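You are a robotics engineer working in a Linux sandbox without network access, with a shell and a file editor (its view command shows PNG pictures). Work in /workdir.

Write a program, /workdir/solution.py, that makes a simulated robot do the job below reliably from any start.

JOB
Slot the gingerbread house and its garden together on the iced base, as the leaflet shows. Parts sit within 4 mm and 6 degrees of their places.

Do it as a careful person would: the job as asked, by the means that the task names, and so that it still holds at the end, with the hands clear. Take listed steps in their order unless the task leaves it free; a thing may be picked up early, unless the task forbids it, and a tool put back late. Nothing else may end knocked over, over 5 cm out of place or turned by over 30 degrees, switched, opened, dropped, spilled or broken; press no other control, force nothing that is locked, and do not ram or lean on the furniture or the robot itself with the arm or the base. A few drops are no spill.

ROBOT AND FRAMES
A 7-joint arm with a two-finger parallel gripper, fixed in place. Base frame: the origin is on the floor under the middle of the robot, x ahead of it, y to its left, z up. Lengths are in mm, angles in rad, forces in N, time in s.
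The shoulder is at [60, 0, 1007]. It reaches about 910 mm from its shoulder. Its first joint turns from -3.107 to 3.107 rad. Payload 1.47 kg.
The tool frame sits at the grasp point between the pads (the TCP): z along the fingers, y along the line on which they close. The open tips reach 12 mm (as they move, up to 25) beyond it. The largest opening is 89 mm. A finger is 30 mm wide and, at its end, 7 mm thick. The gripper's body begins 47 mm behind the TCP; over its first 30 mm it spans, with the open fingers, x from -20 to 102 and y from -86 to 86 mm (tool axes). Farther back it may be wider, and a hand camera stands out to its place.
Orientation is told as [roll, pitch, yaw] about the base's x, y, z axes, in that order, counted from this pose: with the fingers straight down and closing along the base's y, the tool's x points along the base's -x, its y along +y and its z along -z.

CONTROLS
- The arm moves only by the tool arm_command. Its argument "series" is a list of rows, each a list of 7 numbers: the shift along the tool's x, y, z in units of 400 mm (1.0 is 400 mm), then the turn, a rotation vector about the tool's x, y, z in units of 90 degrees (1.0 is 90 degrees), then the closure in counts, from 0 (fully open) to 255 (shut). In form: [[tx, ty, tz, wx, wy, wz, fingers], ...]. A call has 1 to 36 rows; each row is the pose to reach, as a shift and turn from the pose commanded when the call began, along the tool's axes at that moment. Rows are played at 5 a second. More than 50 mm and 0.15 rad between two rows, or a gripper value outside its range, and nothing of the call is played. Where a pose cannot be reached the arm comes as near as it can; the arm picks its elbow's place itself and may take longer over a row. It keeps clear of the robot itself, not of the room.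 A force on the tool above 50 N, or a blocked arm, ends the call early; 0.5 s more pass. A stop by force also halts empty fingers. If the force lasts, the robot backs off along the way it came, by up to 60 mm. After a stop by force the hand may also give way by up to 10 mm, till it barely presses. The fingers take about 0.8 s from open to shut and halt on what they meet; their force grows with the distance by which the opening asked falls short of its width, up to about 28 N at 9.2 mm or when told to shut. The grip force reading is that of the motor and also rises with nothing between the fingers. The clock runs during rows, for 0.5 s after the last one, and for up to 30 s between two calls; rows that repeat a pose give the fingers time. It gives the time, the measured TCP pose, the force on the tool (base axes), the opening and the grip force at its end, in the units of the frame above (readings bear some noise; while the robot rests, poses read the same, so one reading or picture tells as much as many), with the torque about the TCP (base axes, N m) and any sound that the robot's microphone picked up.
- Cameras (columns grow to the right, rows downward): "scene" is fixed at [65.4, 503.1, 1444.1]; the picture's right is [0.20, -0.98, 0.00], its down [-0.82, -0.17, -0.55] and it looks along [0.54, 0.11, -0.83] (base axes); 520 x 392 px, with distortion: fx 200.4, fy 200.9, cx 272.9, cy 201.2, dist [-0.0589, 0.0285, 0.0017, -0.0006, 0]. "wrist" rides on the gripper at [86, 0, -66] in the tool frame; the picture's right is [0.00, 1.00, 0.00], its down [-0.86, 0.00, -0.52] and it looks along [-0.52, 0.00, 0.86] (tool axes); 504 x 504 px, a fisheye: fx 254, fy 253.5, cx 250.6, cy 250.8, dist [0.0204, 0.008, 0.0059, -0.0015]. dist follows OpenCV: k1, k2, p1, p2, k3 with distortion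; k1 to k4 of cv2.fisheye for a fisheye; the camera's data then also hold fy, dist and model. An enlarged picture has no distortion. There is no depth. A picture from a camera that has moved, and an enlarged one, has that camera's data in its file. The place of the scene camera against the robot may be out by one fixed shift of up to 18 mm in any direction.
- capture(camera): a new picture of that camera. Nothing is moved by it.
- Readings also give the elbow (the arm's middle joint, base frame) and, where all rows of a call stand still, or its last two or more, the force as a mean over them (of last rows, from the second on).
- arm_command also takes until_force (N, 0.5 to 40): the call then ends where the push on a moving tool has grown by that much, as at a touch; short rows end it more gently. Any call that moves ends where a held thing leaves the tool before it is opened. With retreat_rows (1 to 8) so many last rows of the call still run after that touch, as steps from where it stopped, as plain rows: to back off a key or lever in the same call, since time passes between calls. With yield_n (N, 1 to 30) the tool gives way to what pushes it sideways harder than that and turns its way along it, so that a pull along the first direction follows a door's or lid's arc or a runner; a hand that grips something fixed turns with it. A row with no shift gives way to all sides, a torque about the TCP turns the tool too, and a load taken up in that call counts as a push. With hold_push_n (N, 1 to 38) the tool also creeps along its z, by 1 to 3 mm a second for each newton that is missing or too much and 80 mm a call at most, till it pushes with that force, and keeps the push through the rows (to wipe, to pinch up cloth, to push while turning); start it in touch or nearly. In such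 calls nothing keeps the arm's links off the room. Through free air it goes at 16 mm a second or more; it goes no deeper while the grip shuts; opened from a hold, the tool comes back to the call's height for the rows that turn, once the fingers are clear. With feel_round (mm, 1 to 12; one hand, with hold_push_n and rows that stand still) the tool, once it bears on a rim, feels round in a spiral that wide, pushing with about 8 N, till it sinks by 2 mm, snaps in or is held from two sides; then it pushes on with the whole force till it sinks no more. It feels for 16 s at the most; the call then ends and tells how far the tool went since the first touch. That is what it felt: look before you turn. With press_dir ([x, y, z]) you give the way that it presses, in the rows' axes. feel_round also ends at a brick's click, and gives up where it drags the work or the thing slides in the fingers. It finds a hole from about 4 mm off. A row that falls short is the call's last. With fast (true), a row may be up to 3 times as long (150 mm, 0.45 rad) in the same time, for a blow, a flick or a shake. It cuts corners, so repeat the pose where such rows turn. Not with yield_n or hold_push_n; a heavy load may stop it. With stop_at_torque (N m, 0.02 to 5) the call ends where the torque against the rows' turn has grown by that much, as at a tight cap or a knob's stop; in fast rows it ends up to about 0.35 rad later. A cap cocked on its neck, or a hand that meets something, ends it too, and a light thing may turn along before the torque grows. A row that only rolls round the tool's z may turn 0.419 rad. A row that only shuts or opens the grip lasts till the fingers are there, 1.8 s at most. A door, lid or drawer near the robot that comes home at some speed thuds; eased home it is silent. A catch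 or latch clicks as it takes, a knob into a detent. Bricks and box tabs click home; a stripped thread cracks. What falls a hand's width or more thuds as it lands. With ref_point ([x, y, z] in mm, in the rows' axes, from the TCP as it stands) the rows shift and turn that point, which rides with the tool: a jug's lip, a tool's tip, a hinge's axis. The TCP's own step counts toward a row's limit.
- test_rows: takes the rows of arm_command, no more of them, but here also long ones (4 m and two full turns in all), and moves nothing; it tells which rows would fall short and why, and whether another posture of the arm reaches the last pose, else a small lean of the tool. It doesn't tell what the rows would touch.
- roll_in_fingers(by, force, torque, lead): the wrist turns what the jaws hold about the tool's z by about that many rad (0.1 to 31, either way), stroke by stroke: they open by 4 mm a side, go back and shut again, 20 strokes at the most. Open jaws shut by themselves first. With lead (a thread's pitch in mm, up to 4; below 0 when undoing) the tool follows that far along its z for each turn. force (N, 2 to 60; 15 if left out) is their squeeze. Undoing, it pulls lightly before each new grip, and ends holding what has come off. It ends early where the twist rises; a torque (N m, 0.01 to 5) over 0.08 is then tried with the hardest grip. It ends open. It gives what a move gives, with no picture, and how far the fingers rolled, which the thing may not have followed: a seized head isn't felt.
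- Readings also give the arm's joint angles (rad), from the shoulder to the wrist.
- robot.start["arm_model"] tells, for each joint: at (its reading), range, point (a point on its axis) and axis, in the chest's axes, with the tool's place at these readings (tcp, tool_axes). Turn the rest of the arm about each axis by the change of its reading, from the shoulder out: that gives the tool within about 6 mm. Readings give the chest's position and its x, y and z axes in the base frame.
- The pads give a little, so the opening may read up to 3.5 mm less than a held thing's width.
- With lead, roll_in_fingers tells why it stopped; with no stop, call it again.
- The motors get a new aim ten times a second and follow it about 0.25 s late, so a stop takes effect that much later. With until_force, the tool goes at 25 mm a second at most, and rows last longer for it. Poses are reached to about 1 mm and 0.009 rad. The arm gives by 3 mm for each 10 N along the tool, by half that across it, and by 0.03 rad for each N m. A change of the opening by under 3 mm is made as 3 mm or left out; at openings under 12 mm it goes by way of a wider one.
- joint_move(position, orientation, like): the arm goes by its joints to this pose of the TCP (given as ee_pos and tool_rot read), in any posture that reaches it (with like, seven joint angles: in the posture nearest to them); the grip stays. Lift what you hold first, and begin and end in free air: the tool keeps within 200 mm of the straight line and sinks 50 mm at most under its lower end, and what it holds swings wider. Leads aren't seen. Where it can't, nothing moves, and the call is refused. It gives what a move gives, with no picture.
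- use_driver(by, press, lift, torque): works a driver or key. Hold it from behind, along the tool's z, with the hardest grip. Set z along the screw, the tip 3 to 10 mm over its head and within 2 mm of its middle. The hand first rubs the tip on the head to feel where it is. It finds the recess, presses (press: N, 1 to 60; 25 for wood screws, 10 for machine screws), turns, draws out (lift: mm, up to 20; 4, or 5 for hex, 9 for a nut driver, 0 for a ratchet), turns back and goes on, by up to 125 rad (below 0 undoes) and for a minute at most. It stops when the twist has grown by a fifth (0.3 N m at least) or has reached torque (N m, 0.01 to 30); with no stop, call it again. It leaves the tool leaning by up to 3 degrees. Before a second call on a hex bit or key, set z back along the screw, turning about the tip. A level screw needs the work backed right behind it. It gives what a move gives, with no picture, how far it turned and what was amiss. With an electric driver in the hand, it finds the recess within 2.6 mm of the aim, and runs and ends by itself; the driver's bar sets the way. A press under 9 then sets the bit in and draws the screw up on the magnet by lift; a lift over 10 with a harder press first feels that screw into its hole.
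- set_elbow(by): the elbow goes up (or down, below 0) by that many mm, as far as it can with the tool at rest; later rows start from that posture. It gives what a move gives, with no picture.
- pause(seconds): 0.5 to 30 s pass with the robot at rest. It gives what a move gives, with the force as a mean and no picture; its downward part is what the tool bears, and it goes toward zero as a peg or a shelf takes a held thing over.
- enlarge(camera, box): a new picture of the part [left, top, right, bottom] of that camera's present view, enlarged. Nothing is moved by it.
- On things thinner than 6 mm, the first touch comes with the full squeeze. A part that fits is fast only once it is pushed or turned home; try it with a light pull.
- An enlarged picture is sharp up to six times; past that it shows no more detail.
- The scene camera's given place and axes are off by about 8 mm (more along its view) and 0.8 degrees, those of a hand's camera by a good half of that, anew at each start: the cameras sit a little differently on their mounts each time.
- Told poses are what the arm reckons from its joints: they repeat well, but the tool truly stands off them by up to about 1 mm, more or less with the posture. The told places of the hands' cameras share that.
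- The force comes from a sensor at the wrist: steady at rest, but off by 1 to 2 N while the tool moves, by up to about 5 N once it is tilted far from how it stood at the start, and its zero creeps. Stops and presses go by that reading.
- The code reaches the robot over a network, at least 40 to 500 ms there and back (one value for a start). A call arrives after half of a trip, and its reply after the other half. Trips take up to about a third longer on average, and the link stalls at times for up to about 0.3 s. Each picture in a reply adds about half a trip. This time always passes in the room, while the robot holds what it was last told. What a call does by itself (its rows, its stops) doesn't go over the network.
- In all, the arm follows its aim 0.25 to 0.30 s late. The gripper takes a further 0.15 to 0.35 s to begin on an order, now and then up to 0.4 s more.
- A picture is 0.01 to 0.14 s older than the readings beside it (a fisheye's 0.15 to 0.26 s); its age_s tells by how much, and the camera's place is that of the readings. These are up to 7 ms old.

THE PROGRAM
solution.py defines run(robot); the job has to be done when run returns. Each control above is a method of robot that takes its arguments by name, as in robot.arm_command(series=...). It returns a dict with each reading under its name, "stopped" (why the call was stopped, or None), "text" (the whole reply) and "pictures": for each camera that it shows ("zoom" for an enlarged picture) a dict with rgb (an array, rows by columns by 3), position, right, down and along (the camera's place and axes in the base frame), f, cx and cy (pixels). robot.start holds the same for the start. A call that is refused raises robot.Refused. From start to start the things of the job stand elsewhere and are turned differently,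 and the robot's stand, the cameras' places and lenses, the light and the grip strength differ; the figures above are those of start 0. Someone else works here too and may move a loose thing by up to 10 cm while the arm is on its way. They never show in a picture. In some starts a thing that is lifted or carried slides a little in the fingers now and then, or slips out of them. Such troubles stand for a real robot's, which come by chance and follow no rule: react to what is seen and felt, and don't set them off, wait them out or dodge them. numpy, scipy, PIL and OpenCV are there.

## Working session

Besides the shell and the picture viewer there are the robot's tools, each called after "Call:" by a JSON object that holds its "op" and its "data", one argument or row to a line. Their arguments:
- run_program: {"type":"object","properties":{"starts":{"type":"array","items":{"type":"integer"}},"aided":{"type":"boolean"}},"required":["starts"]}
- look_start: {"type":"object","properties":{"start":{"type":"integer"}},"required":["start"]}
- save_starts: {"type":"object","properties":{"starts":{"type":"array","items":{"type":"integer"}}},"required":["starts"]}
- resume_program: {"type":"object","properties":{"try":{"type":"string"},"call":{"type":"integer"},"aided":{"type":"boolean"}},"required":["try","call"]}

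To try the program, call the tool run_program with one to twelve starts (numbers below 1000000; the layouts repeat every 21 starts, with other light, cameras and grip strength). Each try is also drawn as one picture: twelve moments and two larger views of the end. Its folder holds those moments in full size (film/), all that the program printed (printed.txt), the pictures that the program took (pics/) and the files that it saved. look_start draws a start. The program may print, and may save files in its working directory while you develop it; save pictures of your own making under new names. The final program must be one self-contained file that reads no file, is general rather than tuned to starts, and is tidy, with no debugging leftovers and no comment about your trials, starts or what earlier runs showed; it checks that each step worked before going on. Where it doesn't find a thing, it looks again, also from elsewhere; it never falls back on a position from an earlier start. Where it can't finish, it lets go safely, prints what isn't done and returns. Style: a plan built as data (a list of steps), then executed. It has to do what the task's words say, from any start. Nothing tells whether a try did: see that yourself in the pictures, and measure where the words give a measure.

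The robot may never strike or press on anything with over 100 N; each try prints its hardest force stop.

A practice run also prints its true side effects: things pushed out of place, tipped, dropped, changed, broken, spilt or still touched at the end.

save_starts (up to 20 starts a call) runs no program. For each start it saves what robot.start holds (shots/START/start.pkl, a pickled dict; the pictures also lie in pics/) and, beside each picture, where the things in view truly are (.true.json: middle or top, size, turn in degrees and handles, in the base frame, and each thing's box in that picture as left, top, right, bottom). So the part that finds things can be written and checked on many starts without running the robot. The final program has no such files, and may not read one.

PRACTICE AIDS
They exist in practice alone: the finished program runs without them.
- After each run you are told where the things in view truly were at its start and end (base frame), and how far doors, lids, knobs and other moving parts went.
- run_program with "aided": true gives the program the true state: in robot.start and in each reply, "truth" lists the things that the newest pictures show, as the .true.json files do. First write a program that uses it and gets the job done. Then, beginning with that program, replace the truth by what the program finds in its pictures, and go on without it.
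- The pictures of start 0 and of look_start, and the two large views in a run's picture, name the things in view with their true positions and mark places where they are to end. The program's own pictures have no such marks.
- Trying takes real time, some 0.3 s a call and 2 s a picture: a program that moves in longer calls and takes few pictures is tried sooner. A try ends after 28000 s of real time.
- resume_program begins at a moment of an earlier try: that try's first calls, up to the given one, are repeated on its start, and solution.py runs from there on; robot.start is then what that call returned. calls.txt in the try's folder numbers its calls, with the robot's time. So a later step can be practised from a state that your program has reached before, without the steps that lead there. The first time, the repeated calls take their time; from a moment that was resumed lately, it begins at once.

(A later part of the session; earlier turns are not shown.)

```bash
cd /workdir && ls && wc -l src/*.py dev/hooks.py solution.py && cat build.sh && cat dev/hooks.py
```

```text
__pycache__
build.sh
dev
mont.py
pics
runs
shots
solution.py
src
start0
v
   115 src/00_head.py
   184 src/10_solids.py
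   124 src/20_shapes.py
   120 src/30_views.py
   148 src/40_fit.py
   226 src/45_search.py
   216 src/50_arm.py
   198 src/60_plan.py
   209 src/65_grips.py
   517 src/70_scene.py
   177 src/75_insert.py
   238 src/80_build.py
   181 dev/hooks.py
  2653 solution.py
  5306 total
#!/bin/bash
# build.sh [extra files appended]
cat /workdir/src/[0-9]*.py "$@" > /workdir/solution.py


# ---- development hooks ----
import pickle, traceback, time as _time
np.set_printoptions(precision=2, suppress=True, linewidth=200)
DEV = dict(n=0, t=0.0, truth={}, log=open('dev.log', 'w'))
def LOG(*a):
    print('%6.1f' % DEV['t'], *a, file=DEV['log'], flush=True)
def dg(s): return np.r_[s[:3], s[3:] / DEG]
def _draw(view, outlines):
    im = np.ascontiguousarray(view.picture['rgb'][..., ::-1]).copy()
    for o in outlines:
        if o.view is not view: continue
        u = view.project(carry(o.body.pose, o.points)); m = o.matched()
        for p, g in zip(u, m):
            cv2.circle(im, tuple(np.clip(np.round(p * 4), -9999, 9999).astype(int).tolist()), 4, (255, 255, 0) if g > .3 else (255, 0, 255), -1, cv2.LINE_AA, 2)
    return cv2.resize(im, (504, 504 * im.shape[0] // im.shape[1]))
_fit = Fit.__init__
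def _fit2(self, views, bodies, free, scenery, reach, priors=None):
    before = {f: f.local for f in free}; t0 = _time.process_time()
    DEV['n'] += 1
    _fit(self, views, bodies, free, scenery, reach, priors)
    ims = [_draw(v, self.outlines) for v in views[:4]]; h = max(i.shape[0] for i in ims)
    cv2.imwrite('fit%03d.jpg' % DEV['n'], np.hstack([np.pad(i, ((0, h - i.shape[0]), (0, 0), (0, 0))) for i in ims]), [1, 88])
    sup = ' '.join('%s %d/%.2f' % (b.name.replace(' ', '_'), *self.support(b)) for b in bodies if self.support(b)[0] > 0 or b in free or b.parent in free and type(b.parent) is Hold)
    LOG('  fit%03d' % DEV['n'], '%.1fs' % (_time.process_time() - t0), sup[:230])
    for f in list(free)[:3]:
        LOG('       ', getattr(f, 'name', type(f).__name__), dg(between(before[f], f.local)), ('IH %s sd %s' % (dg(between(f.first, f.local)), dg(self.spread(f)))) if type(f) is Hold else '')
Fit.__init__ = _fit2
_vote = vote
def vote(views, pattern, *a, **k):
    s, T = _vote(views, pattern, *a, **k); LOG('  vote', len(views), len(pattern), '%.2f' % s, T[:2, 3], '%.0f' % (bearing(T[:, 0]) / DEG)); return s, T
_take = Arm.take
def _take2(self, reply, aim=None):
    DEV['t'] = reply['t']; DEV['reply'] = reply; _take(self, reply, aim)
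    if self.stopped: LOG('  STOP', str(self.stopped)[:70], reply['ft_force'], 'w', self.opening)
    elif aim is not None and apart(aim, self.pose)[0] > 3: LOG('  SHORT', dg(between(aim, self.pose)), self.joints, reply['text'][-150:].replace('\n', ' '))
Arm.take = _take2
_choose = choose_transfer
def choose_transfer(k, part, *a):
    t0 = _time.process_time(); tr = _choose(k, part, *a)
    LOG('  grip', None if tr is None else (tr.grip[:3, 3].round(), tr.grip[:3, 0].round(1), 'lean %.0f %.0f cost %.1f' % (lean_of(part.pose @ tr.grip) / DEG, lean_of(tr.place.goal() @ tr.grip) / DEG, tr.cost), 'w', tr.width, 'to', carry(inverse(DEV['B'].base.pose), tr.place.position).round()), '%.1fs' % (_time.process_time() - t0)); return tr
def _wrap(cls, name, after=None):
    f = getattr(cls, name)
    def g(self, *a, **k):
        r = f(self, *a, **k); after(self, a, k, r); return r
    setattr(cls, name, g)
def _held(arm):
    B = DEV['B']
    for p in B.scene.parts:
        if p.rides_on(arm.tool):
            return min((dg(between(B.base.pose @ p.step.place @ y, p.pose)) for y in p.kind.symmetries), key=lambda s: abs(s[3:]).max())
_wrap(Arm, 'follow', lambda s, a, k, r: k.get('until_force') and LOG('  guarded', r, _held(s), DEV['reply']['ft_force']))
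_wrap(Arm, 'settle', lambda s, a, k, r: LOG('  settle', _held(s)))
_wrap(Arm, 'fingers', lambda s, a, k, r: s.holds and LOG('  closed', s.opening, 'F', DEV['reply']['grip_force'], 'joints', s.joints))
_wrap(Scene, 'measure_held', lambda s, a, k, r: LOG('  held', _held(s.mover.arm), 'IH', dg(between(a[0].parent.first, a[0].parent.local)).round(1), 'w', s.mover.arm.opening, _truth(a[0])))
_wrap(Scene, 'examine', lambda s, a, k, r: LOG('  examined', r, min((dg(between(s.base.pose @ a[0].step.place @ y, a[0].pose)) for y in a[0].kind.symmetries), key=lambda s: abs(s[3:]).max()).round(1), _truth(a[0])))
_wrap(Scene, 'oddities', lambda s, a, k, r: LOG('  oddities', np.round(r[:6]).tolist()))
_wrap(Scene, 'recognise', lambda s, a, k, r: LOG('  RECOGNISE', r, a[1].round(), a[0].middle.round(1), a[0].pose[2, :3], _truth(a[0])))
_wrap(Builder, 'way_up', lambda s, a, k, r: LOG('  way_up', r))
_wrap(Scene, 'find_nose', lambda s, a, k, r: LOG('  nose', r, a[0].position, a[0].pose[:3, 2], '%.1f' % (bearing(a[0].pose[:, 0]) / DEG)))
_wrap(Builder, 'drag', lambda s, a, k, r: LOG('  dragged, off goal', dg(between(a[1], a[0].pose))))
_wrap(Insertion, 'probe', lambda s, a, k, r: LOG('  PROBE', a[0], 'at', dg(s.error()), 'F', r[0], 'end %.1f' % s.far_end(*r)))
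_route = Mover.route
def _route2(self, goal):
    t0 = _time.process_time(); r = _route(self, goal)
    if len(r) > 1: LOG('  route', (r[0][:3, 3] - self.arm.pose[:3, 3]).round(), (r[-2][:3, 3] - goal[:3, 3]).round(), '%.1fs' % (_time.process_time() - t0))
    return r
Mover.route = _route2
_adv = Builder.advance
def _adv2(self, part):
    if DEV.get('cur') is not part:
        LOG('MOVE', part.name); DEV['cur'] = part
    if not part.rides_on(self.arm.tool): _dump(self)
    _adv(self, part)
    if self.sits(part): LOG('DONE', part.name, min((dg(between(self.base.pose @ part.step.place @ y, part.pose)) for y in part.kind.symmetries), key=lambda s: abs(s[3:]).max()), 'rounds', part.rounds)
Builder.advance = _adv2
_wrap(Insertion, 'sound', lambda s, a, k, r: LOG('  SOUNDED', r, 'IH', dg(between(s.hold.first, s.hold.local)).round(1)))
_wrap(Insertion, 'feel_down', lambda s, a, k, r: a[2][1] == 5 and LOG('  felt', r, '%.1f' % s.level()))
_wrap(Mover, 'untangle', lambda s, a, k, r: LOG('  UNTANGLED', s.arm.joints))
_wrap(Scene, 'misfits', lambda s, a, k, r: LOG('  misfits', a[0].name, [p.name for p in r]))
_wrap(Builder, 'inspect', lambda s, a, k, r: LOG('  inspected', a[0].name, s.sits(a[0])))
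_trouble = Trouble.__init__
def _trouble2(self, *a):
    LOG('TROUBLE', *a); _trouble(self, *a)
Trouble.__init__ = _trouble2
_init = Builder.__init__
def _init2(self, robot): DEV['B'] = self; _init(self, robot)
Builder.__init__ = _init2
_run = run
def run(robot):
    try: _run(robot)
    except Exception as e:
        LOG(traceback.format_exc()); print('EXC', repr(e))
_elbow = Arm.raise_elbow
def _elbow2(self):
    q, t = self.joints, DEV['t']; _elbow(self); LOG('  elbow', q, self.joints, '%.1fs' % (DEV['t'] - t))
Arm.raise_elbow = _elbow2
_wrap(Arm, 'jump', lambda s, a, k, r: LOG('  jump', r, s.joints))
def pack(v): return dict(pic=v.picture, cam='wrist' if v.camera is DEV['B'].scene.eyes.cameras['wrist'] else 'scene', carrier=v.carrier.local, hand=v.hand.local, w=round(DEV['B'].arm.opening))
DEV['looks'] = []
def _look_after(s, a, k, v):
    B = DEV['B']
    DEV['looks'].append(dict(cam=a[0], carrier=v.carrier.local, hand=v.hand.local, w=round(s.arm.opening), t=DEV['t'], fit=DEV['n'] + 1, camlocal=v.camera.local, gains=v.camera.gains,
                             bodies=[(b.name, b.pose, getattr(b.parent, 'name', None if b.parent is None else 'held')) for b in B.scene.bodies]))
    pickle.dump(DEV['looks'], open('looks.pkl', 'wb'))
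_wrap(Eyes, 'look', _look_after)

def _truth(p):
    """the true middle in the part's believed frame, and true yaw and tilt"""
    c = carry(p.pose, p.shape.centre); key = p.name.split()[-1]
    ts = [x for x in DEV['truth'] if key in x['name'] and np.linalg.norm(np.array(x['centre']) - c) < 30]
    if not ts: return ''
    x = min(ts, key=lambda x: np.linalg.norm(np.array(x['centre']) - c))
    return 'TRUE %s yaw %.1f tilt %s' % (carry(inverse(p.pose), x['centre']).round(1) - p.shape.centre.round(1), (x['yaw'] - bearing(p.pose[:, 0]) / DEG + 90) % 180 - 90, x['tilt'])
class _Spy:
    def __init__(s, r): s.r = r
    def note(s, x): DEV['truth'] = x.get('truth', []) + [t for t in DEV['truth'] if DEV.get('tt') == DEV['t']]; DEV['tt'] = DEV['t']; return x
    def capture(s, **k): return s.note(s.r.capture(**k))
    def enlarge(s, **k): return s.note(s.r.enlarge(**k))
_wrap(Eyes, '__init__', lambda s, a, k, r: setattr(s, 'robot', _Spy(s.robot)))
_wrap(Scene, 'measure', lambda s, a, k, r: LOG('  measured', r, _truth(a[0])))

# ---- resuming ----
DEV['calls'] = 0; DEV['states'] = []
class _Robot:
    def __init__(s, r):
        s._r, s.start, s.Refused = r, dict(r.start), r.Refused
        if 'STATE' in globals():
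            s.start.update(STATE['start']); DEV['calls'] = STATE['call']
            s.start['pictures'] = {k: s.capture(camera=k)['pictures'][k] for k in ('scene', 'wrist')}
    def __getattr__(s, name):
        f = getattr(s._r, name)
        def g(**k):
            DEV['calls'] += 1; r = f(**k)
            if 'sound' in r['text'].lower() or 'hear' in r['text'].lower(): LOG('  SOUND', [l for l in r['text'].split('\n') if 'sound' in l.lower() or 'hear' in l.lower()])
            return r
        return g
_run2 = run
def run(robot): _run2(_Robot(robot))
def _dump(B):
    s = B.arm.robot.start
    DEV['states'].append(dict(t=DEV['t'], call=DEV['calls'], start={k: s[k] for k in ('arm_model', 'chest axes', 'chest position')},
        cams={k: (c.local, c.gains) for k, c in B.scene.eyes.cameras.items()},
        bodies=[(b.name, b.pose, getattr(b.parent, 'name', None)) for b in B.scene.bodies]))
    pickle.dump(DEV['states'], open('states.pkl', 'wb'))
def _restore(self):
    sc = self.scene; named = {b.name: b for b in sc.parts + list(sc.boards.values()) + [sc.table, sc.leaflet]}
    for k, (T, g) in STATE['cams'].items(): sc.eyes.cameras[k].local, sc.eyes.cameras[k].gains = T, g
    for n, T, p in STATE['bodies']: named[n].put(T)
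    for n, T, p in STATE['bodies']:
        named[n].put(T, named.get(p)); sc.know(named[n])
if 'STATE' in globals(): Builder.prepare = _restore

def _work_on(self):
    """as work_off, but goes on after a step has failed"""
    P = self.scene.parts; failed = DEV.setdefault('failed', [])
    needs = {3: (0, 1), 4: (0, 1), 6: (0, 1, 3, 4), 7: (0, 1, 3, 4), 8: (0, 1, 3, 4, 6, 7), 11: (9,), 12: (10,)}
    while undone := [p for k, p in enumerate(P) if not self.sits(p) and k not in failed and k in DEV.get('only', range(17)) and not set(needs.get(k, ())) & set(failed)]:
        part = max(undone, key=lambda part: part.rides_on(self.arm.tool)); part.rounds += 1
        if part.rounds > self.ROUNDS:
            LOG('FAILED', part.name); print('FAILED', part.name); failed.append(P.index(part))
            if part.rides_on(self.arm.tool): self.withdraw()
        else: self.advance(part)
    LOG('INSPECT')
Builder.work_off = _work_on
Builder.ROUNDS = 10
_insp = Builder.inspect
Builder.inspect = lambda s, p: p in s.scene.bodies and (p.parent or s.sits(p)) and _insp(s, p)

class _TimeUp(BaseException): pass
DEV['limit'] = 2300
_take3 = Arm.take
def _take4(self, reply, aim=None):
    _take3(self, reply, aim)
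    if DEV['t'] > DEV['limit'] + (STATE['t'] if 'STATE' in globals() and 't' in STATE else 0): raise _TimeUp()
Arm.take = _take4
_run3 = run
def run(robot):
    try: _run3(robot)
    except _TimeUp: LOG('TIME UP'); print('TIME UP')
```

```bash
cd /workdir && cat src/00_head.py src/10_solids.py src/20_shapes.py
```

```text
"""Builds the gingerbread house and its garden on the iced base, in the leaflet's order.

Every thing is known by its shape. It is found by its colours, and its pose is then measured by
fitting its outline to the pictures. Lengths are in mm, angles in rad, poses are 4 x 4 matrices.
"""

from collections import namedtuple
from contextlib import suppress
from functools import lru_cache
from itertools import product

import cv2
import numpy as np
from scipy.ndimage import (gaussian_filter, gaussian_filter1d, grey_opening, maximum_filter, minimum_filter,
                           uniform_filter, uniform_filter1d)
from scipy.spatial.transform import Rotation
from scipy.special import expit

X, Y, Z = np.eye(3)
DEG = np.pi / 180


# ---------------------------------------------------------------------------------------------
# Poses
# ---------------------------------------------------------------------------------------------

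def unit(v):
    v = np.asarray(v, float)
    return v / (np.linalg.norm(v, axis=-1, keepdims=True) + 1e-12)


def pose(rotation=np.eye(3), position=(0, 0, 0)):
    T = np.eye(4)
    T[:3, :3], T[:3, 3] = rotation, position
    return T


def shift(x=0.0, y=0.0, z=0.0):
    return pose(position=(x, y, z))


def turn(axis, angle):
    return pose(Rotation.from_rotvec(np.multiply(axis, angle)).as_matrix())


def spot(x, y, z=0.0, yaw=0.0):
    return shift(x, y, z) @ turn(Z, yaw)


def inverse(T):
    return pose(T[:3, :3].T, -T[:3, :3].T @ T[:3, 3])


def twist(step):
    """The pose given by a shift and a rotation vector."""
    return pose(Rotation.from_rotvec(step[3:]).as_matrix(), step[:3])


def between(A, B):
    """The shift and the rotation vector from A to B, in A's axes."""
    T = inverse(A) @ B
    return np.r_[T[:3, 3], Rotation.from_matrix(T[:3, :3]).as_rotvec()]


def apart(A, B):
    """The distance and the angle between two poses."""
    step = between(A, B)
    return np.linalg.norm(step[:3]), np.linalg.norm(step[3:])


def carry(T, points):
    return np.asarray(points, float) @ T[:3, :3].T + T[:3, 3]


def bearing(v):
    return np.arctan2(v[1], v[0])


def wrap(angle):
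    return (angle + np.pi) % (2 * np.pi) - np.pi


def ramp(value, low, high):
    return np.clip((value - low) / (high - low), 0, 1)


class Frame:
    """A pose that rides on another one."""

    def __init__(self, local, parent=None):
        self.local, self.parent = local, parent

    @property
    def pose(self):
        return self.local if self.parent is None else self.parent.pose @ self.local

    @property
    def position(self):
        return self.pose[:3, 3]

    def put(self, T, parent=None):
        self.local, self.parent = (T if parent is None else inverse(parent.pose) @ T), parent

    def rides_on(self, frame):
        return self is frame or (self.parent is not None and self.parent.rides_on(frame))


class Body(Frame):
    """A thing of known shape."""

    def __init__(self, name, shape, local, parent=None):
        super().__init__(local, parent)
        self.name, self.shape = name, shape


# ---------------------------------------------------------------------------------------------
# Solids
# ---------------------------------------------------------------------------------------------

Edges = namedtuple("Edges", "points tangents left right colours")


class Region:
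    """The signed distance to a flat outline with holes."""

    def __init__(self, outline, holes=()):
        outline = np.array(outline, float)
        self.cell = max(0.2, np.ptp(outline, axis=0).max() / 700)
        self.low, self.high = outline.min(0) - 20, outline.max(0) + 20
        mask = np.zeros(np.ceil((self.high - self.low) / self.cell).astype(int)[::-1] + 1, np.uint8)
        for fill, loop in [(1, outline)] + [(0, hole) for hole in holes]:
            corners = np.round((np.array(loop) - self.low) / self.cell * 16).astype(np.int32)
            cv2.fillPoly(mask, [corners], fill, shift=4)
        outside, inside = (cv2.distanceTransform(m, cv2.DIST_L2, 0) for m in (1 - mask, mask))
        self.field = (outside - inside) * self.cell

    def distance(self, u, v):
        near_u, near_v = np.clip(u, self.low[0], self.high[0]), np.clip(v, self.low[1], self.high[1])
        column = ((near_u - self.low[0]) / self.cell + 0.5).astype(int)
        row = ((near_v - self.low[1]) / self.cell + 0.5).astype(int)
        return self.field[row, column] + np.hypot(u - near_u, v - near_v)


def loft_edges(rings, colours, spacing, caps=None):
    """Points along the edges of the skin over a stack of rings, with the normals on both sides."""
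    onward = np.roll(rings, -1, 1)
    faces = unit(np.cross(onward[:-1] - rings[1:], onward[1:] - rings[:-1]))
    if caps is None:
        caps = unit([-np.cross(rings[0], onward[0]).sum(0), np.cross(rings[-1], onward[-1]).sum(0)])
    bands = np.concatenate([np.broadcast_to(caps[0], faces[:1].shape), faces,
                            np.broadcast_to(caps[1], faces[:1].shape)])
    colours = np.broadcast_to(colours, len(rings))[:, None].repeat(rings.shape[1], 1)
    around, along = (rings, onward, bands[:-1], bands[1:]), (rings[:-1], rings[1:], np.roll(faces, 1, 1), faces)
    start, end, left, right = (np.r_[a.reshape(-1, 3), b.reshape(-1, 3)] for a, b in zip(around, along))
    colours = np.r_[colours.ravel(), colours[:-1].ravel()]
    counts = np.ceil(np.linalg.norm(end - start, axis=1) / spacing).astype(int)
    edge = np.repeat(np.arange(len(counts)), counts)
    share = (np.arange(len(edge)) - (np.cumsum(counts) - counts)[edge] + 0.5) / counts[edge]
    points = start[edge] + share[:, None] * (end - start)[edge]
    return Edges(points, unit(end - start)[edge], left[edge], right[edge], colours[edge])


def joined(edge_sets):
    return Edges(*(np.concatenate(field) for field in zip(*edge_sets)))


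def counterclockwise(loop):
    loop = np.array(loop, float)
    onward = np.roll(loop, -1, 0)
    return loop if (loop[:, 0] * onward[:, 1] - loop[:, 1] * onward[:, 0]).sum() > 0 else loop[::-1]


class Solid:
    """A piece of a shape: its edges, and the signed distance to it."""

    def __init__(self, colour, edges, field, frame, low, high):
        self.colour, self.field, self.frame, self.back = colour, field, frame, inverse(frame)
        self.low, self.high = np.array(low, float), np.array(high, float)
        self.corners = carry(frame, list(product(*zip(low, high))))
        self.edges = Edges(carry(frame, edges.points), *(v @ frame[:3, :3].T for v in edges[1:4]), edges.colours)

    def distance(self, points, cap):
        points = carry(self.back, points)
        near = ((points > self.low - cap) & (points < self.high + cap)).all(-1)
        distance = np.full(near.shape, float(cap))
        distance[near] = np.minimum(self.field(points[near]), cap)
        return distance

    def hit(self, origin, rays, margin):
        """How far each ray goes till it comes within the margin of the solid."""
        origin, rays = carry(self.back, origin), rays @ self.frame[:3, :3] + 1e-9
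        a, b = (self.low - margin - origin) / rays, (self.high + margin - origin) / rays
        enter, leave = np.maximum(np.minimum(a, b).max(1), 0), np.maximum(a, b).min(1)
        depth, through = np.full(len(rays), np.inf), np.flatnonzero(leave > enter)
        if len(through):
            steps = np.linspace(enter[through], leave[through], 40, axis=1)
            inside = self.field(origin + steps[..., None] * rays[through, None]) < margin
            depth[through] = np.where(inside, steps, np.inf).min(1)
        return depth


def prism(colour, outline, bottom, top, holes=(), frame=np.eye(4), spacing=1.5, rims_only=False):
    """An outline drawn out along z. With rims_only it is known by the rims of its top face alone."""
    region = Region(outline, holes)

    def field(p):
        across, along = region.distance(p[..., 0], p[..., 1]), np.maximum(bottom - p[..., 2], p[..., 2] - top)
        return np.hypot(np.maximum(across, 0), np.maximum(along, 0)) + np.minimum(np.maximum(across, along), 0)

    loops = [counterclockwise(outline)] + [counterclockwise(hole)[::-1] for hole in holes]
    rings = [np.array([np.c_[loop, np.full(len(loop), z)] for z in (bottom, top)]) for loop in loops]
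    edges = joined(loft_edges(ring, colour, spacing, (-Z, Z)) for ring in rings)
    if rims_only:
        edges = Edges(*(column[edges.right[:, 2] > 0.9] for column in edges))
        edges = edges._replace(left=0.01 * edges.left - Z)
    return Solid(colour, edges, field, frame, [*loops[0].min(0), bottom], [*loops[0].max(0), top])


def lathe(colour, profile, frame=np.eye(4), sides=24, spacing=2.0):
    """The solid swept by a profile of (radius, height), listed from the bottom up."""
    region = Region(mirrored(profile))
    rings = np.array([np.c_[circle(r, count=sides), np.full(sides, z)] for r, z in profile])
    return Solid(colour, loft_edges(rings, colour, spacing),
                 lambda p: region.distance(np.hypot(p[..., 0], p[..., 1]), p[..., 2]),
                 frame, rings.min((0, 1)), rings.max((0, 1)))


def circle(radius, x=0.0, y=0.0, count=24, first=0.0, last=None):
    angles = np.linspace(0, 2 * np.pi, count, endpoint=False) if last is None else np.linspace(first, last, count)
    return np.c_[x + radius * np.cos(angles), y + radius * np.sin(angles)]


def rectangle(length, width, x=0.0, y=0.0, corner=0.0):
    return np.concatenate([
        circle(corner, x + sx * (length / 2 - corner), y + sy * (width / 2 - corner),
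               5 if corner else 1, k * np.pi / 2, (k + 1) * np.pi / 2)
        for k, (sx, sy) in enumerate([(1, 1), (-1, 1), (-1, -1), (1, -1)])])


def mirrored(half):
    """The whole outline from its right half, listed from the bottom up."""
    half = np.array(half, float)
    return np.r_[half, half[half[:, 0] > 0][::-1] * (-1, 1)]


class Shape:
    """A union of solids.

    gloss: how much its edges count even where their colour is off
    clarity: the share of its outline that pictures bring out
    """

    def __init__(self, *solids, gloss=0.0, clarity=1.0):
        self.solids, self.gloss, self.clarity = solids, gloss, clarity
        self.low = np.min([solid.corners.min(0) for solid in solids], 0)
        self.high = np.max([solid.corners.max(0) for solid in solids], 0)
        self.centre, self.radius = (self.low + self.high) / 2, np.linalg.norm(self.high - self.low) / 2
        edges = joined(solid.edges for solid in solids)
        on_skin = np.abs(self.distance(edges.points)) < 0.7
        self.edges = Edges(*(field[on_skin] for field in edges))
        _, sparse = np.unique(np.round(self.edges.points / 3), axis=0, return_index=True)
        self.points = self.edges.points[sparse]

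    def distance(self, points, cap=3.0):
        """The signed distance of the points, told up to the cap."""
        near = ((points > self.low - cap) & (points < self.high + cap)).all(-1)
        distance = np.full(near.shape, float(cap))
        if near.any():
            distance[near] = np.min([solid.distance(points[near], cap) for solid in self.solids], 0)
        return distance


def carry_many(poses, points):
    return points @ poses[:, :3, :3].transpose(0, 2, 1) + poses[:, None, :3, 3]


def stood(shape, T):
    """The pose of a shape, turned as T, with its middle over the origin and its lowest point at z = 0."""
    points = carry(T, shape.edges.points)
    return shift(*-carry(T, shape.centre)[:2], -points[:, 2].min()) @ T


def clearance(shape, poses, bodies, cap):
    """The least distance from the bodies of a shape at each of the poses, told up to the cap."""
    poses = np.reshape(poses, (-1, 4, 4))
    least = np.full(len(poses), float(cap))
    for body in bodies:
        there = inverse(body.pose) @ poses
        back = np.linalg.inv(there)
        near = least > -1
        for one, other, placed in ((shape, body.shape, there), (body.shape, shape, back)):
            corners = carry_many(placed, np.array(list(product(*zip(one.low, one.high)))))
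            near &= ((corners.min(1) < other.high + cap) & (corners.max(1) > other.low - cap)).all(1)
        for one, other, placed in ((shape, body.shape, there), (body.shape, shape, back)):
            if near.any():
                least[near] = np.minimum(least[near], other.distance(carry_many(placed[near], one.points), cap).min(1))
    return least


# ---------------------------------------------------------------------------------------------
# The kit, and the hand
# ---------------------------------------------------------------------------------------------

BROWN, CHOCOLATE, DARK_GREEN, LIGHT_GREEN, RED, WHITE, MINT, ORANGE, INK, PLAIN = range(10)
BLACK = CHOCOLATE

THICK = 6.0
PLAY = 1.2
BOARD = 20.0
DEPTH = 9.0
STOCK_DEPTH = 11.0
SLOPE = 40 * DEG
UPRIGHT = turn(X, np.pi / 2)
SIDEWAYS = pose(np.c_[Y, Z, X])


def plate(colour, half):
    """A flat part that stands on the origin, along x."""
    return Shape(prism(colour, mirrored(half), -THICK / 2, THICK / 2, frame=UPRIGHT))


def slot(length, x, y):
    return rectangle(length + 1.6, THICK + PLAY, x, y)


def slot_across(length, x, y):
    return rectangle(THICK + PLAY, length + 1.6, x, y)


def iced_base():
    holes = [slot(30, 0, -12), circle(12.25, -112, 70), slot(120, 0, 0), slot(120, 0, 80)]
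    for side in (-1, 1):
        holes += [slot_across(112, 45 * side, 40), slot(70, 78 * side, -94), circle(4.5, 34 * side, -58),
                  slot(30, 102 * side, -35), slot_across(30, 102 * side, -35)]
    return Shape(prism(WHITE, rectangle(268, 218, corner=15), -DEPTH, 0, holes, spacing=2, rims_only=True),
                 prism(PLAIN, rectangle(280, 230), -BOARD - 1, -DEPTH, spacing=5),
                 *(prism(BROWN, circle(8, 0, -32 - 21 * k), -0.5, 0.3) for k in range(4)))


def parts_rack():
    holes = [slot(30, 0, -235)] + [slot(length, side * x, y) for side in (-1, 1) for length, x, y in (
        (120, 66, 0), (112, 66, -60), (30, 34, -120), (30, 100, -120), (70, 66, -180))]
    outline = rectangle(272, 300, 0, -115, 12)
    return Shape(prism(WHITE, outline, -STOCK_DEPTH, 0, holes, spacing=3, rims_only=True),
                 prism(PLAIN, outline, -BOARD, -STOCK_DEPTH, spacing=8))


def chocolate_door():
    def arch(radius, foot):
        return np.r_[[(radius, foot)], circle(radius, 0, 34, 9, 0, np.pi), [(-radius, foot)]]

    icing = np.r_[arch(11.8, 11), arch(10.2, 11)[::-1]]
    return Shape(prism(CHOCOLATE, arch(15, 0), -THICK / 2, THICK / 2, frame=UPRIGHT),
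                 *(prism(WHITE, icing, y, y + 0.5, frame=UPRIGHT) for y in (-3.1, 2.6)), gloss=0.3, clarity=0.8)


def candy_cane():
    shaft = [(3.7, z) for z in np.linspace(0, 52, 14)]
    solids = [lathe(PLAIN, shaft[::13], sides=16)]
    solids += [lathe(RED, shaft[k:k + 2], sides=16, spacing=1.1) for k in range(1, 13, 2)]
    crook = np.r_[circle(9, 9, 52, 8, np.pi, 0), [(18, 48)]]
    for colour, start, end in zip([RED, WHITE] * 4, crook, crook[1:]):
        frame = shift(start[0], 0, start[1]) @ turn(Y, np.arctan2(*(end - start)))
        solids.append(lathe(colour, [(4, 0), (4, np.linalg.norm(end - start))], frame, 16, 1.1))
    return Shape(*solids, clarity=0.55)


def sugar_snowman():
    return Shape(
        lathe(WHITE, [(11.5, 0), (11.5, 10), (14, 12.5), (15, 16.5), (14.2, 21.5), (12, 26), (9.5, 29)]),
        lathe(RED, [(10.2, 29), (10.8, 30.5), (10.2, 32)]),
        lathe(WHITE, [(9, 32), (10.6, 35), (11, 38), (10.4, 41.5), (8.5, 45)]),
        lathe(CHOCOLATE, [(11.7, 45), (11.7, 47)]),
        lathe(CHOCOLATE, [(7, 47), (7, 57)]),
        lathe(ORANGE, [(1.3, 10), (1.3, 15)], shift(z=38) @ UPRIGHT, 12, 0.7), gloss=0.7)


TREE = [(15, 0), (15, 12), (27, 12), (16.7, 31), (22.7, 31), (12.3, 49), (17.4, 49)]
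WALL = plate(BROWN, [(56, 0), (56, 62), (45, 62), (43.6, 59), (43.6, 31), (36.4, 31), (36.4, 59), (35, 62)])
GABLE = plate(BROWN, [(40, 0), (41.4, 3), (41.4, 32), (48.6, 32), (48.6, 3), (50, 0), (60, 0), (60, 58), (40.2, 74.6),
                      (45.3, 80.6), (46, 83.9), (38.3, 90.3), (35, 89.2), (30.2, 83), (0, 108.3)])
FENCE = plate(BROWN, [(35, 0), (35, 29.6), (28, 36.4), (21, 29.5), (14, 36.4), (7, 29.5), (0, 36.4)])
DARK_TREE = plate(DARK_GREEN, TREE + [(6.7, 66), (5, 66), (3.6, 63), (3.6, 33)])
LIGHT_TREE = plate(LIGHT_GREEN, [(3.6, 34.6), (3.6, 3), (5, 0)] + TREE + [(0, 76)])
ROOF = Shape(prism(BROWN, rectangle(90, 124), 0, THICK, [rectangle(16, 8.4, 0, y) for y in (-40, 40)]),
             lathe(RED, [(9, 6), (9, 16), (7.5, 20.5), (4.5, 23), (0.5, 24)]))
CHIMNEY = Shape(prism(BROWN, mirrored([(0, 11.5), (14.8, 0), (14.8, 38)]), -13, 13, frame=UPRIGHT),
                prism(WHITE, rectangle(31.4, 27.2, corner=1.5), 38, 40))
DOOR = chocolate_door()
CANE = candy_cane()
SNOWMAN = sugar_snowman()
BASE = iced_base()
RACK = parts_rack()
TRAY = Shape(prism(MINT, rectangle(271, 300, 0, -68, 12), -BOARD, 0, spacing=3, rims_only=True))
LEANING = turn(X, 60 * DEG)
LEAFLET = Shape(prism(PLAIN, rectangle(430, 305, 0, 150), -4, 4, frame=LEANING, spacing=4),
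                prism(PLAIN, rectangle(430, 150, 0, 75), 0, 3, spacing=8))
TABLE = Shape(prism(PLAIN, rectangle(3000, 3000), -40, 0, spacing=3000))


def fingertip(opening):
    return np.interp(opening, [22, 47, 70, 89], [25, 23.5, 19, 12])


@lru_cache(maxsize=None)
def hand(opening):
    """The gripper, the hand camera and the wrist, in the tool frame."""
    pad, tip = opening / 2, fingertip(opening)
    knuckle = np.interp(opening, [0, 22, 47, 89], [53, 62, 73, 86])
    solids = [prism(BLACK, mirrored([(22, -45), (26, -52), (38, -110), (38, -165)]), -54, 54, frame=UPRIGHT, spacing=3),
              prism(BLACK, rectangle(24, 30, -47), -125, -82, spacing=3),
              lathe(BLACK, [(46, -300), (46, -165)], spacing=6)]
    for side in (-1, 1):
        links = [(pad + 1, tip - 40), (pad + 16, tip - 38), (pad + 22, tip - 44), (knuckle - 6, tip - 62),
                 (knuckle, tip - 68), (knuckle, tip - 80), (pad + 1, tip - 80)]
        solids += [prism(BLACK, rectangle(30, 7, 0, side * (pad + 3.5)), tip - 40, tip, spacing=3),
                   prism(BLACK, rectangle(20, 7, 0, side * (pad + 10.5)), tip - 45, tip - 8, spacing=3),
                   prism(BLACK, np.multiply(links, (side, 1)), -18, 18, frame=SIDEWAYS, spacing=3)]
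    camera = prism(BLACK, [(30, -135), (30, -100), (74, -66), (100, -62), (111, -75), (111, -110)], -18, 18,
                   frame=UPRIGHT, spacing=3)
    return Shape(*solids), Shape(*solids, camera)
```

```bash
cd /workdir && cat src/30_views.py src/40_fit.py
```

```text
# ---------------------------------------------------------------------------------------------
# Pictures
# ---------------------------------------------------------------------------------------------

def likeness(colour, pixels):
    """How much white-balanced pixels, with white near 1, look like one of the kit's colours."""
    top, bottom = pixels.max(-1), pixels.min(-1)
    red, green, blue = np.moveaxis(pixels, -1, 0)
    hue = np.arctan2(np.sqrt(3) * (green - blue), 2 * red - green - blue) / DEG
    strength = (top - bottom) / (top + 0.05)

    def tinted(low, high, least, soft=5):
        return ramp(hue, low - soft, low) * ramp(-hue, -high - soft, -high) * ramp(strength, 0.6 * least, least)

    if colour == BROWN:
        return tinted(13, 36, 0.33)
    if colour == ORANGE:
        return tinted(20, 45, 0.5)
    if colour == RED:
        return tinted(-14, 6, 0.4)
    if colour == LIGHT_GREEN:
        return tinted(72, 108, 0.35, 8)
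    if colour == DARK_GREEN:
        return tinted(120, 160, 0.45, 8)
    if colour == MINT:
        return tinted(115, 165, 0.13, 12) * ramp(-strength, -0.55, -0.42) * ramp(top, 0.2, 0.35)
    if colour == CHOCOLATE:
        return ramp(-top, -0.5, -0.35)
    return ramp(-strength, -0.2, -0.1) * ramp(top, 0.35, 0.55)


class Camera(Frame):
    """Where a camera sits, and the gains that take out its colour cast."""

    def __init__(self, local):
        super().__init__(local)
        self.gains = np.ones(3)


def told_pose(picture):
    axes = np.c_[picture["right"], picture["down"], picture["along"]]
    return pose(Rotation.from_matrix(axes).as_matrix(), picture["position"])


class View:
    """A picture, with the camera that took it, what carried that camera, and the hand as it was."""

    def __init__(self, picture, camera, carrier, hand_body):
        self.picture, self.camera, self.carrier, self.hand = picture, camera, carrier, hand_body
        self.height, self.width = picture["rgb"].shape[:2]
        self.focus = np.array([picture["f"], picture.get("fy", picture["f"])])
        self.middle = np.array([picture["cx"], picture["cy"]])
        self.balance()

    def balance(self):
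        pixels = self.picture["rgb"] * self.camera.gains
        self.pixels = (pixels / max(np.percentile(pixels.min(-1), 85), 110)).astype(np.float32)

    @property
    def pose(self):
        return self.carrier.pose @ self.camera.local

    def project(self, points):
        x, y, z = np.moveaxis(carry(inverse(self.pose), points), -1, 0)
        model, k = self.picture.get("model"), self.picture.get("dist")
        if model == "fisheye":
            radius = np.hypot(x, y) + 1e-9
            angle = np.arctan2(radius, z)
            bent = angle * np.polyval([k[3], k[2], k[1], k[0], 1], np.minimum(angle, 1.5) ** 2) / radius
            a, b = x * bent, y * bent
        else:
            a, b = x / np.maximum(z, 1e-3), y / np.maximum(z, 1e-3)
        if model == "radial":
            square = np.minimum(a * a + b * b, 9)
            bent = np.maximum(np.polyval([k[4], k[1], k[0], 1], square), 0.8)
            a, b = (a * bent + 2 * k[2] * a * b + k[3] * (square + 2 * a * a),
                    b * bent + 2 * k[3] * a * b + k[2] * (square + 2 * b * b))
        return np.stack([a, b], -1) * self.focus + self.middle

    def shows(self, places, border=2.0):
        inside = ((places > border) & (places < np.array([self.width, self.height]) - 1 - border)).all(-1)
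        if self.picture.get("model") == "fisheye":
            inside &= np.linalg.norm(places - self.middle, axis=-1) < 275
        return inside

    def sample(self, places, image=None):
        places = np.clip(places, -10, 1000).astype(np.float32)
        return cv2.remap(self.pixels if image is None else image, places[..., 0], places[..., 1],
                         cv2.INTER_LINEAR, borderMode=cv2.BORDER_REPLICATE)

    def cover(self, bodies, margin=0.0):
        """The pixels that the bodies may cover."""
        mask = np.zeros((self.height, self.width), np.uint8)
        eye = inverse(self.pose)
        for body in bodies:
            for solid in body.shape.solids:
                points = carry(body.pose, solid.edges.points)
                seen = carry(eye, points)
                points = points[unit(seen)[:, 2] > 0.15]
                if len(points) > 2:
                    hull = cv2.convexHull(np.clip(self.project(points), -5000, 5000).astype(np.int32))
                    width = np.clip(2 * margin * self.focus[0] / np.linalg.norm(seen, axis=1).mean(), 1, 80)
                    cv2.fillConvexPoly(mask, hull, 1)
                    cv2.polylines(mask, [hull], True, 1, int(width))
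        return mask

    def trace(self, points, bodies):
        """How far the rays to the points go, and the colour of what they meet."""
        origin = self.pose[:3, 3]
        rays = unit(points - origin)
        depth, colour = np.full(len(rays), np.inf), np.full(len(rays), -1)
        for body in list(bodies) + [self.hand]:
            T = body.pose
            for solid in body.shape.solids:
                hit = solid.hit(carry(inverse(T), origin), rays @ T[:3, :3], 1.5 if body is self.hand else 0)
                colour[hit < depth] = solid.colour
                depth = np.minimum(depth, hit)
        return depth, colour


# ---------------------------------------------------------------------------------------------
# Measuring poses by fitting outlines to pictures
# ---------------------------------------------------------------------------------------------

def freedom(shifts, degrees):
    """How far a frame may be off, along and about its own axes."""
    return np.r_[np.broadcast_to(shifts, 3), np.broadcast_to(degrees, 3) * DEG] + 1e-6


class Outline:
    """The part of a body's outline that a view should show, and where the picture has it.

    A bright ground eats into an outline and a dark one adds to it: it has grown by that many mm.
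    """

    def __init__(self, view, body, scenery, growth):
        self.view, self.body, self.growth = view, body, growth
        T, edges, eye = body.pose, body.shape.edges, view.pose[:3, 3]
        rays = unit(edges.points - carry(inverse(T), eye))
        left, right = (edges.left * rays).sum(1), (edges.right * rays).sum(1)
        across = np.cross(edges.tangents, rays)
        keep = (left * right < 0) & (np.linalg.norm(across, axis=1) > 0.25) & (edges.colours != PLAIN)
        keep &= view.shows(view.project(carry(T, edges.points)), 6)
        outward = unit(across * np.sign((across * (edges.left + edges.right)).sum(1))[:, None])[keep]
        points, colours = edges.points[keep], edges.colours[keep]
        distance = np.linalg.norm(carry(T, points) - eye, axis=1)
        depth, behind = view.trace(carry(T, points + 0.8 * outward), scenery)
        clear = (depth > distance - 1) & ((behind != colours) | (colours == WHITE))
        depth, _ = view.trace(carry(T, points - 0.8 * outward), [b for b in scenery if b is not body])
        clear &= depth > distance - 1
        self.points, self.outward, self.colours = points[clear], outward[clear], colours[clear]
        self.tangents = edges.tangents[keep][clear]
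        self.places = self.normals = self.scales = self.weights = None

    def search(self, reach):
        """Looks for each edge point in the picture, up to reach mm to either side."""
        view, T, points = self.view, self.body.pose, self.points + self.growth * self.outward
        places = view.project(carry(T, points))
        along = unit(view.project(carry(T, points + 0.1 * self.tangents)) - places)
        normals = along[:, ::-1] * (1, -1)
        scales = ((view.project(carry(T, points + 0.1 * self.outward)) - places) * normals).sum(1) / 0.1
        normals, scales = normals * np.sign(scales)[:, None], np.abs(scales)
        span = np.clip(reach * scales, 1.5, 70)
        offsets = np.arange(-np.ceil(span.max()) - 6, np.ceil(span.max()) + 6.1, 0.5)
        line = places[:, None] + offsets[:, None] * normals[:, None]
        profile = sum(view.sample(line + k * along[:, None]) for k in (-1, 0, 1)) / 3
        slope = np.linalg.norm(gaussian_filter1d(profile, 1.6, axis=1, order=1), axis=2)
        like = np.zeros(slope.shape)
        for colour in np.unique(self.colours):
            like[self.colours == colour] = likeness(colour, profile[self.colours == colour])
        brightness = profile.min(2)
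        inner = np.where((offsets < 0) & (offsets > -span[:, None] - 6), brightness, 0).max(1, keepdims=True)
        like *= np.where(self.colours[:, None] == WHITE, ramp(brightness / (inner + 0.01), 0.65, 0.85), 1)
        like = uniform_filter1d(like, 4, axis=1)
        peak = (slope >= np.roll(slope, 1, 1)) & (slope > np.roll(slope, -1, 1))
        border = np.maximum(np.roll(like, 5, 1) * (1 - np.roll(like, -6, 1)), self.body.shape.gloss)
        score = peak * ramp(slope, 0.008, 0.05) * border
        score *= (np.abs(offsets) <= span[:, None]) * view.shows(line, 3)
        best = np.argmax(score * (1 - 0.6 * (offsets / span[:, None]) ** 2), 1).clip(1, len(offsets) - 2)
        rows = np.arange(len(best))
        before, at, after = (slope[rows, best + k] for k in (-1, 0, 1))
        found = offsets[best] + 0.25 * np.clip((before - after) / (before - 2 * at + after - 1e-9), -1, 1)
        self.places, self.normals, self.scales = places + found[:, None] * normals, normals, scales + 1e-6
        self.weights = ramp(score[rows, best], 0.08, 0.5)

    def misses(self):
        """By how many pixels each edge point misses, and how that changes as the point shifts."""
        points = carry(self.body.pose, self.points + self.growth * self.outward)
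        places = self.view.project(points + np.r_[np.zeros((1, 3)), 0.01 * np.eye(3)][:, None])
        offsets = ((places - self.places) * self.normals).sum(2)
        return points, offsets[0], (offsets[1:] - offsets[0]).T / 0.01

    def matched(self):
        return self.weights * (np.abs(self.misses()[1]) < 0.6 + 0.45 * self.scales)


class Fit:
    """Moves the free frames till the bodies' outlines lie on the edges in the views.

    An edge has no say in a shift that hardly moves it, such as a shift along a plate seen edge on.
    """

    FAINT, GROWTH = 0.12, 0.15

    def __init__(self, views, bodies, free, scenery, reach, priors=None):
        self.free, self.before = free, {frame: frame.local for frame in free}
        self.priors = self.before | (priors or {})
        self.outlines, self.information = [], None
        reaches = [reach * 0.55 ** k for k in range(8) if reach * 0.55 ** k > 0.8] + [0.7, 0.7]
        for k, reach in enumerate(reaches):
            if k % 2 == 0:
                growths = {(outline.view, outline.body): outline.growth for outline in self.outlines}
                outlines = [Outline(*pair, scenery, growths.get(pair, 0)) for pair in product(views, bodies)]
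                self.outlines = [outline for outline in outlines if len(outline.points) > 3]
            for outline in self.outlines:
                outline.search(reach)
            for tolerance in (0.6, 0.3, 0.2, 0.15):
                self.improve(reach * tolerance)

    def improve(self, tolerance):
        frames, growths = list(self.free), [outline.growth for outline in self.outlines]
        stiffness = np.concatenate([self.free[frame] for frame in frames] + [[self.GROWTH] * len(growths)]) ** -2
        information = np.diag(stiffness)
        pull = stiffness * np.concatenate([between(self.priors[frame], frame.local) for frame in frames] + [growths])
        for outline, which in zip(self.outlines, np.eye(len(growths))):
            points, misses, slopes = outline.misses()
            rates = np.zeros((len(points), len(frames), 6))
            for k, frame in enumerate(frames):
                view = outline.view
                sign = outline.body.rides_on(frame) - (view.carrier.rides_on(frame) or frame is view.camera)
                if sign:
                    T = view.pose if frame is view.camera else frame.pose
                    own = slopes @ T[:3, :3]
                    own *= np.abs(unit(own)) > self.FAINT
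                    rates[:, k] = sign * np.c_[own, np.cross(carry(inverse(T), points), own)]
            rates = np.c_[rates.reshape(len(points), -1), np.outer(outline.scales, which)]
            weights = outline.weights / (1 + (misses / (0.3 + tolerance * outline.scales)) ** 2) ** 2
            weights = weights / (0.7 + 0.2 * outline.scales) ** 2
            information += rates.T @ (weights[:, None] * rates)
            pull += rates.T @ (weights * misses)
        steps, grown = np.split(np.linalg.solve(information, -pull), [6 * len(frames)])
        for frame, step in zip(frames, steps.reshape(-1, 6)):
            frame.local = frame.local @ twist(step)
        for outline, step in zip(self.outlines, grown):
            outline.growth = np.clip(outline.growth + step, -0.7, 0.4)
        self.information = information

    def undo(self, frames=None):
        for frame in self.free if frames is None else frames:
            frame.local = self.before[frame]

    def support(self, body, view=None):
        """How many of the body's edge points were found in their place, and what share that is."""
        matches = [outline.matched() for outline in self.outlines
                   if outline.body is body and view in (None, outline.view)]
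        matches = np.concatenate(matches + [[0]])
        return matches.sum(), matches.mean() / body.shape.clarity

    def finds(self, body):
        found, share = self.support(body)
        return found >= 15 and share >= 0.4

    def spread(self, frame):
        """How far off the frame may still be."""
        k = 6 * list(self.free).index(frame)
        return np.sqrt(np.diag(np.linalg.inv(self.information))[k:k + 6])
```

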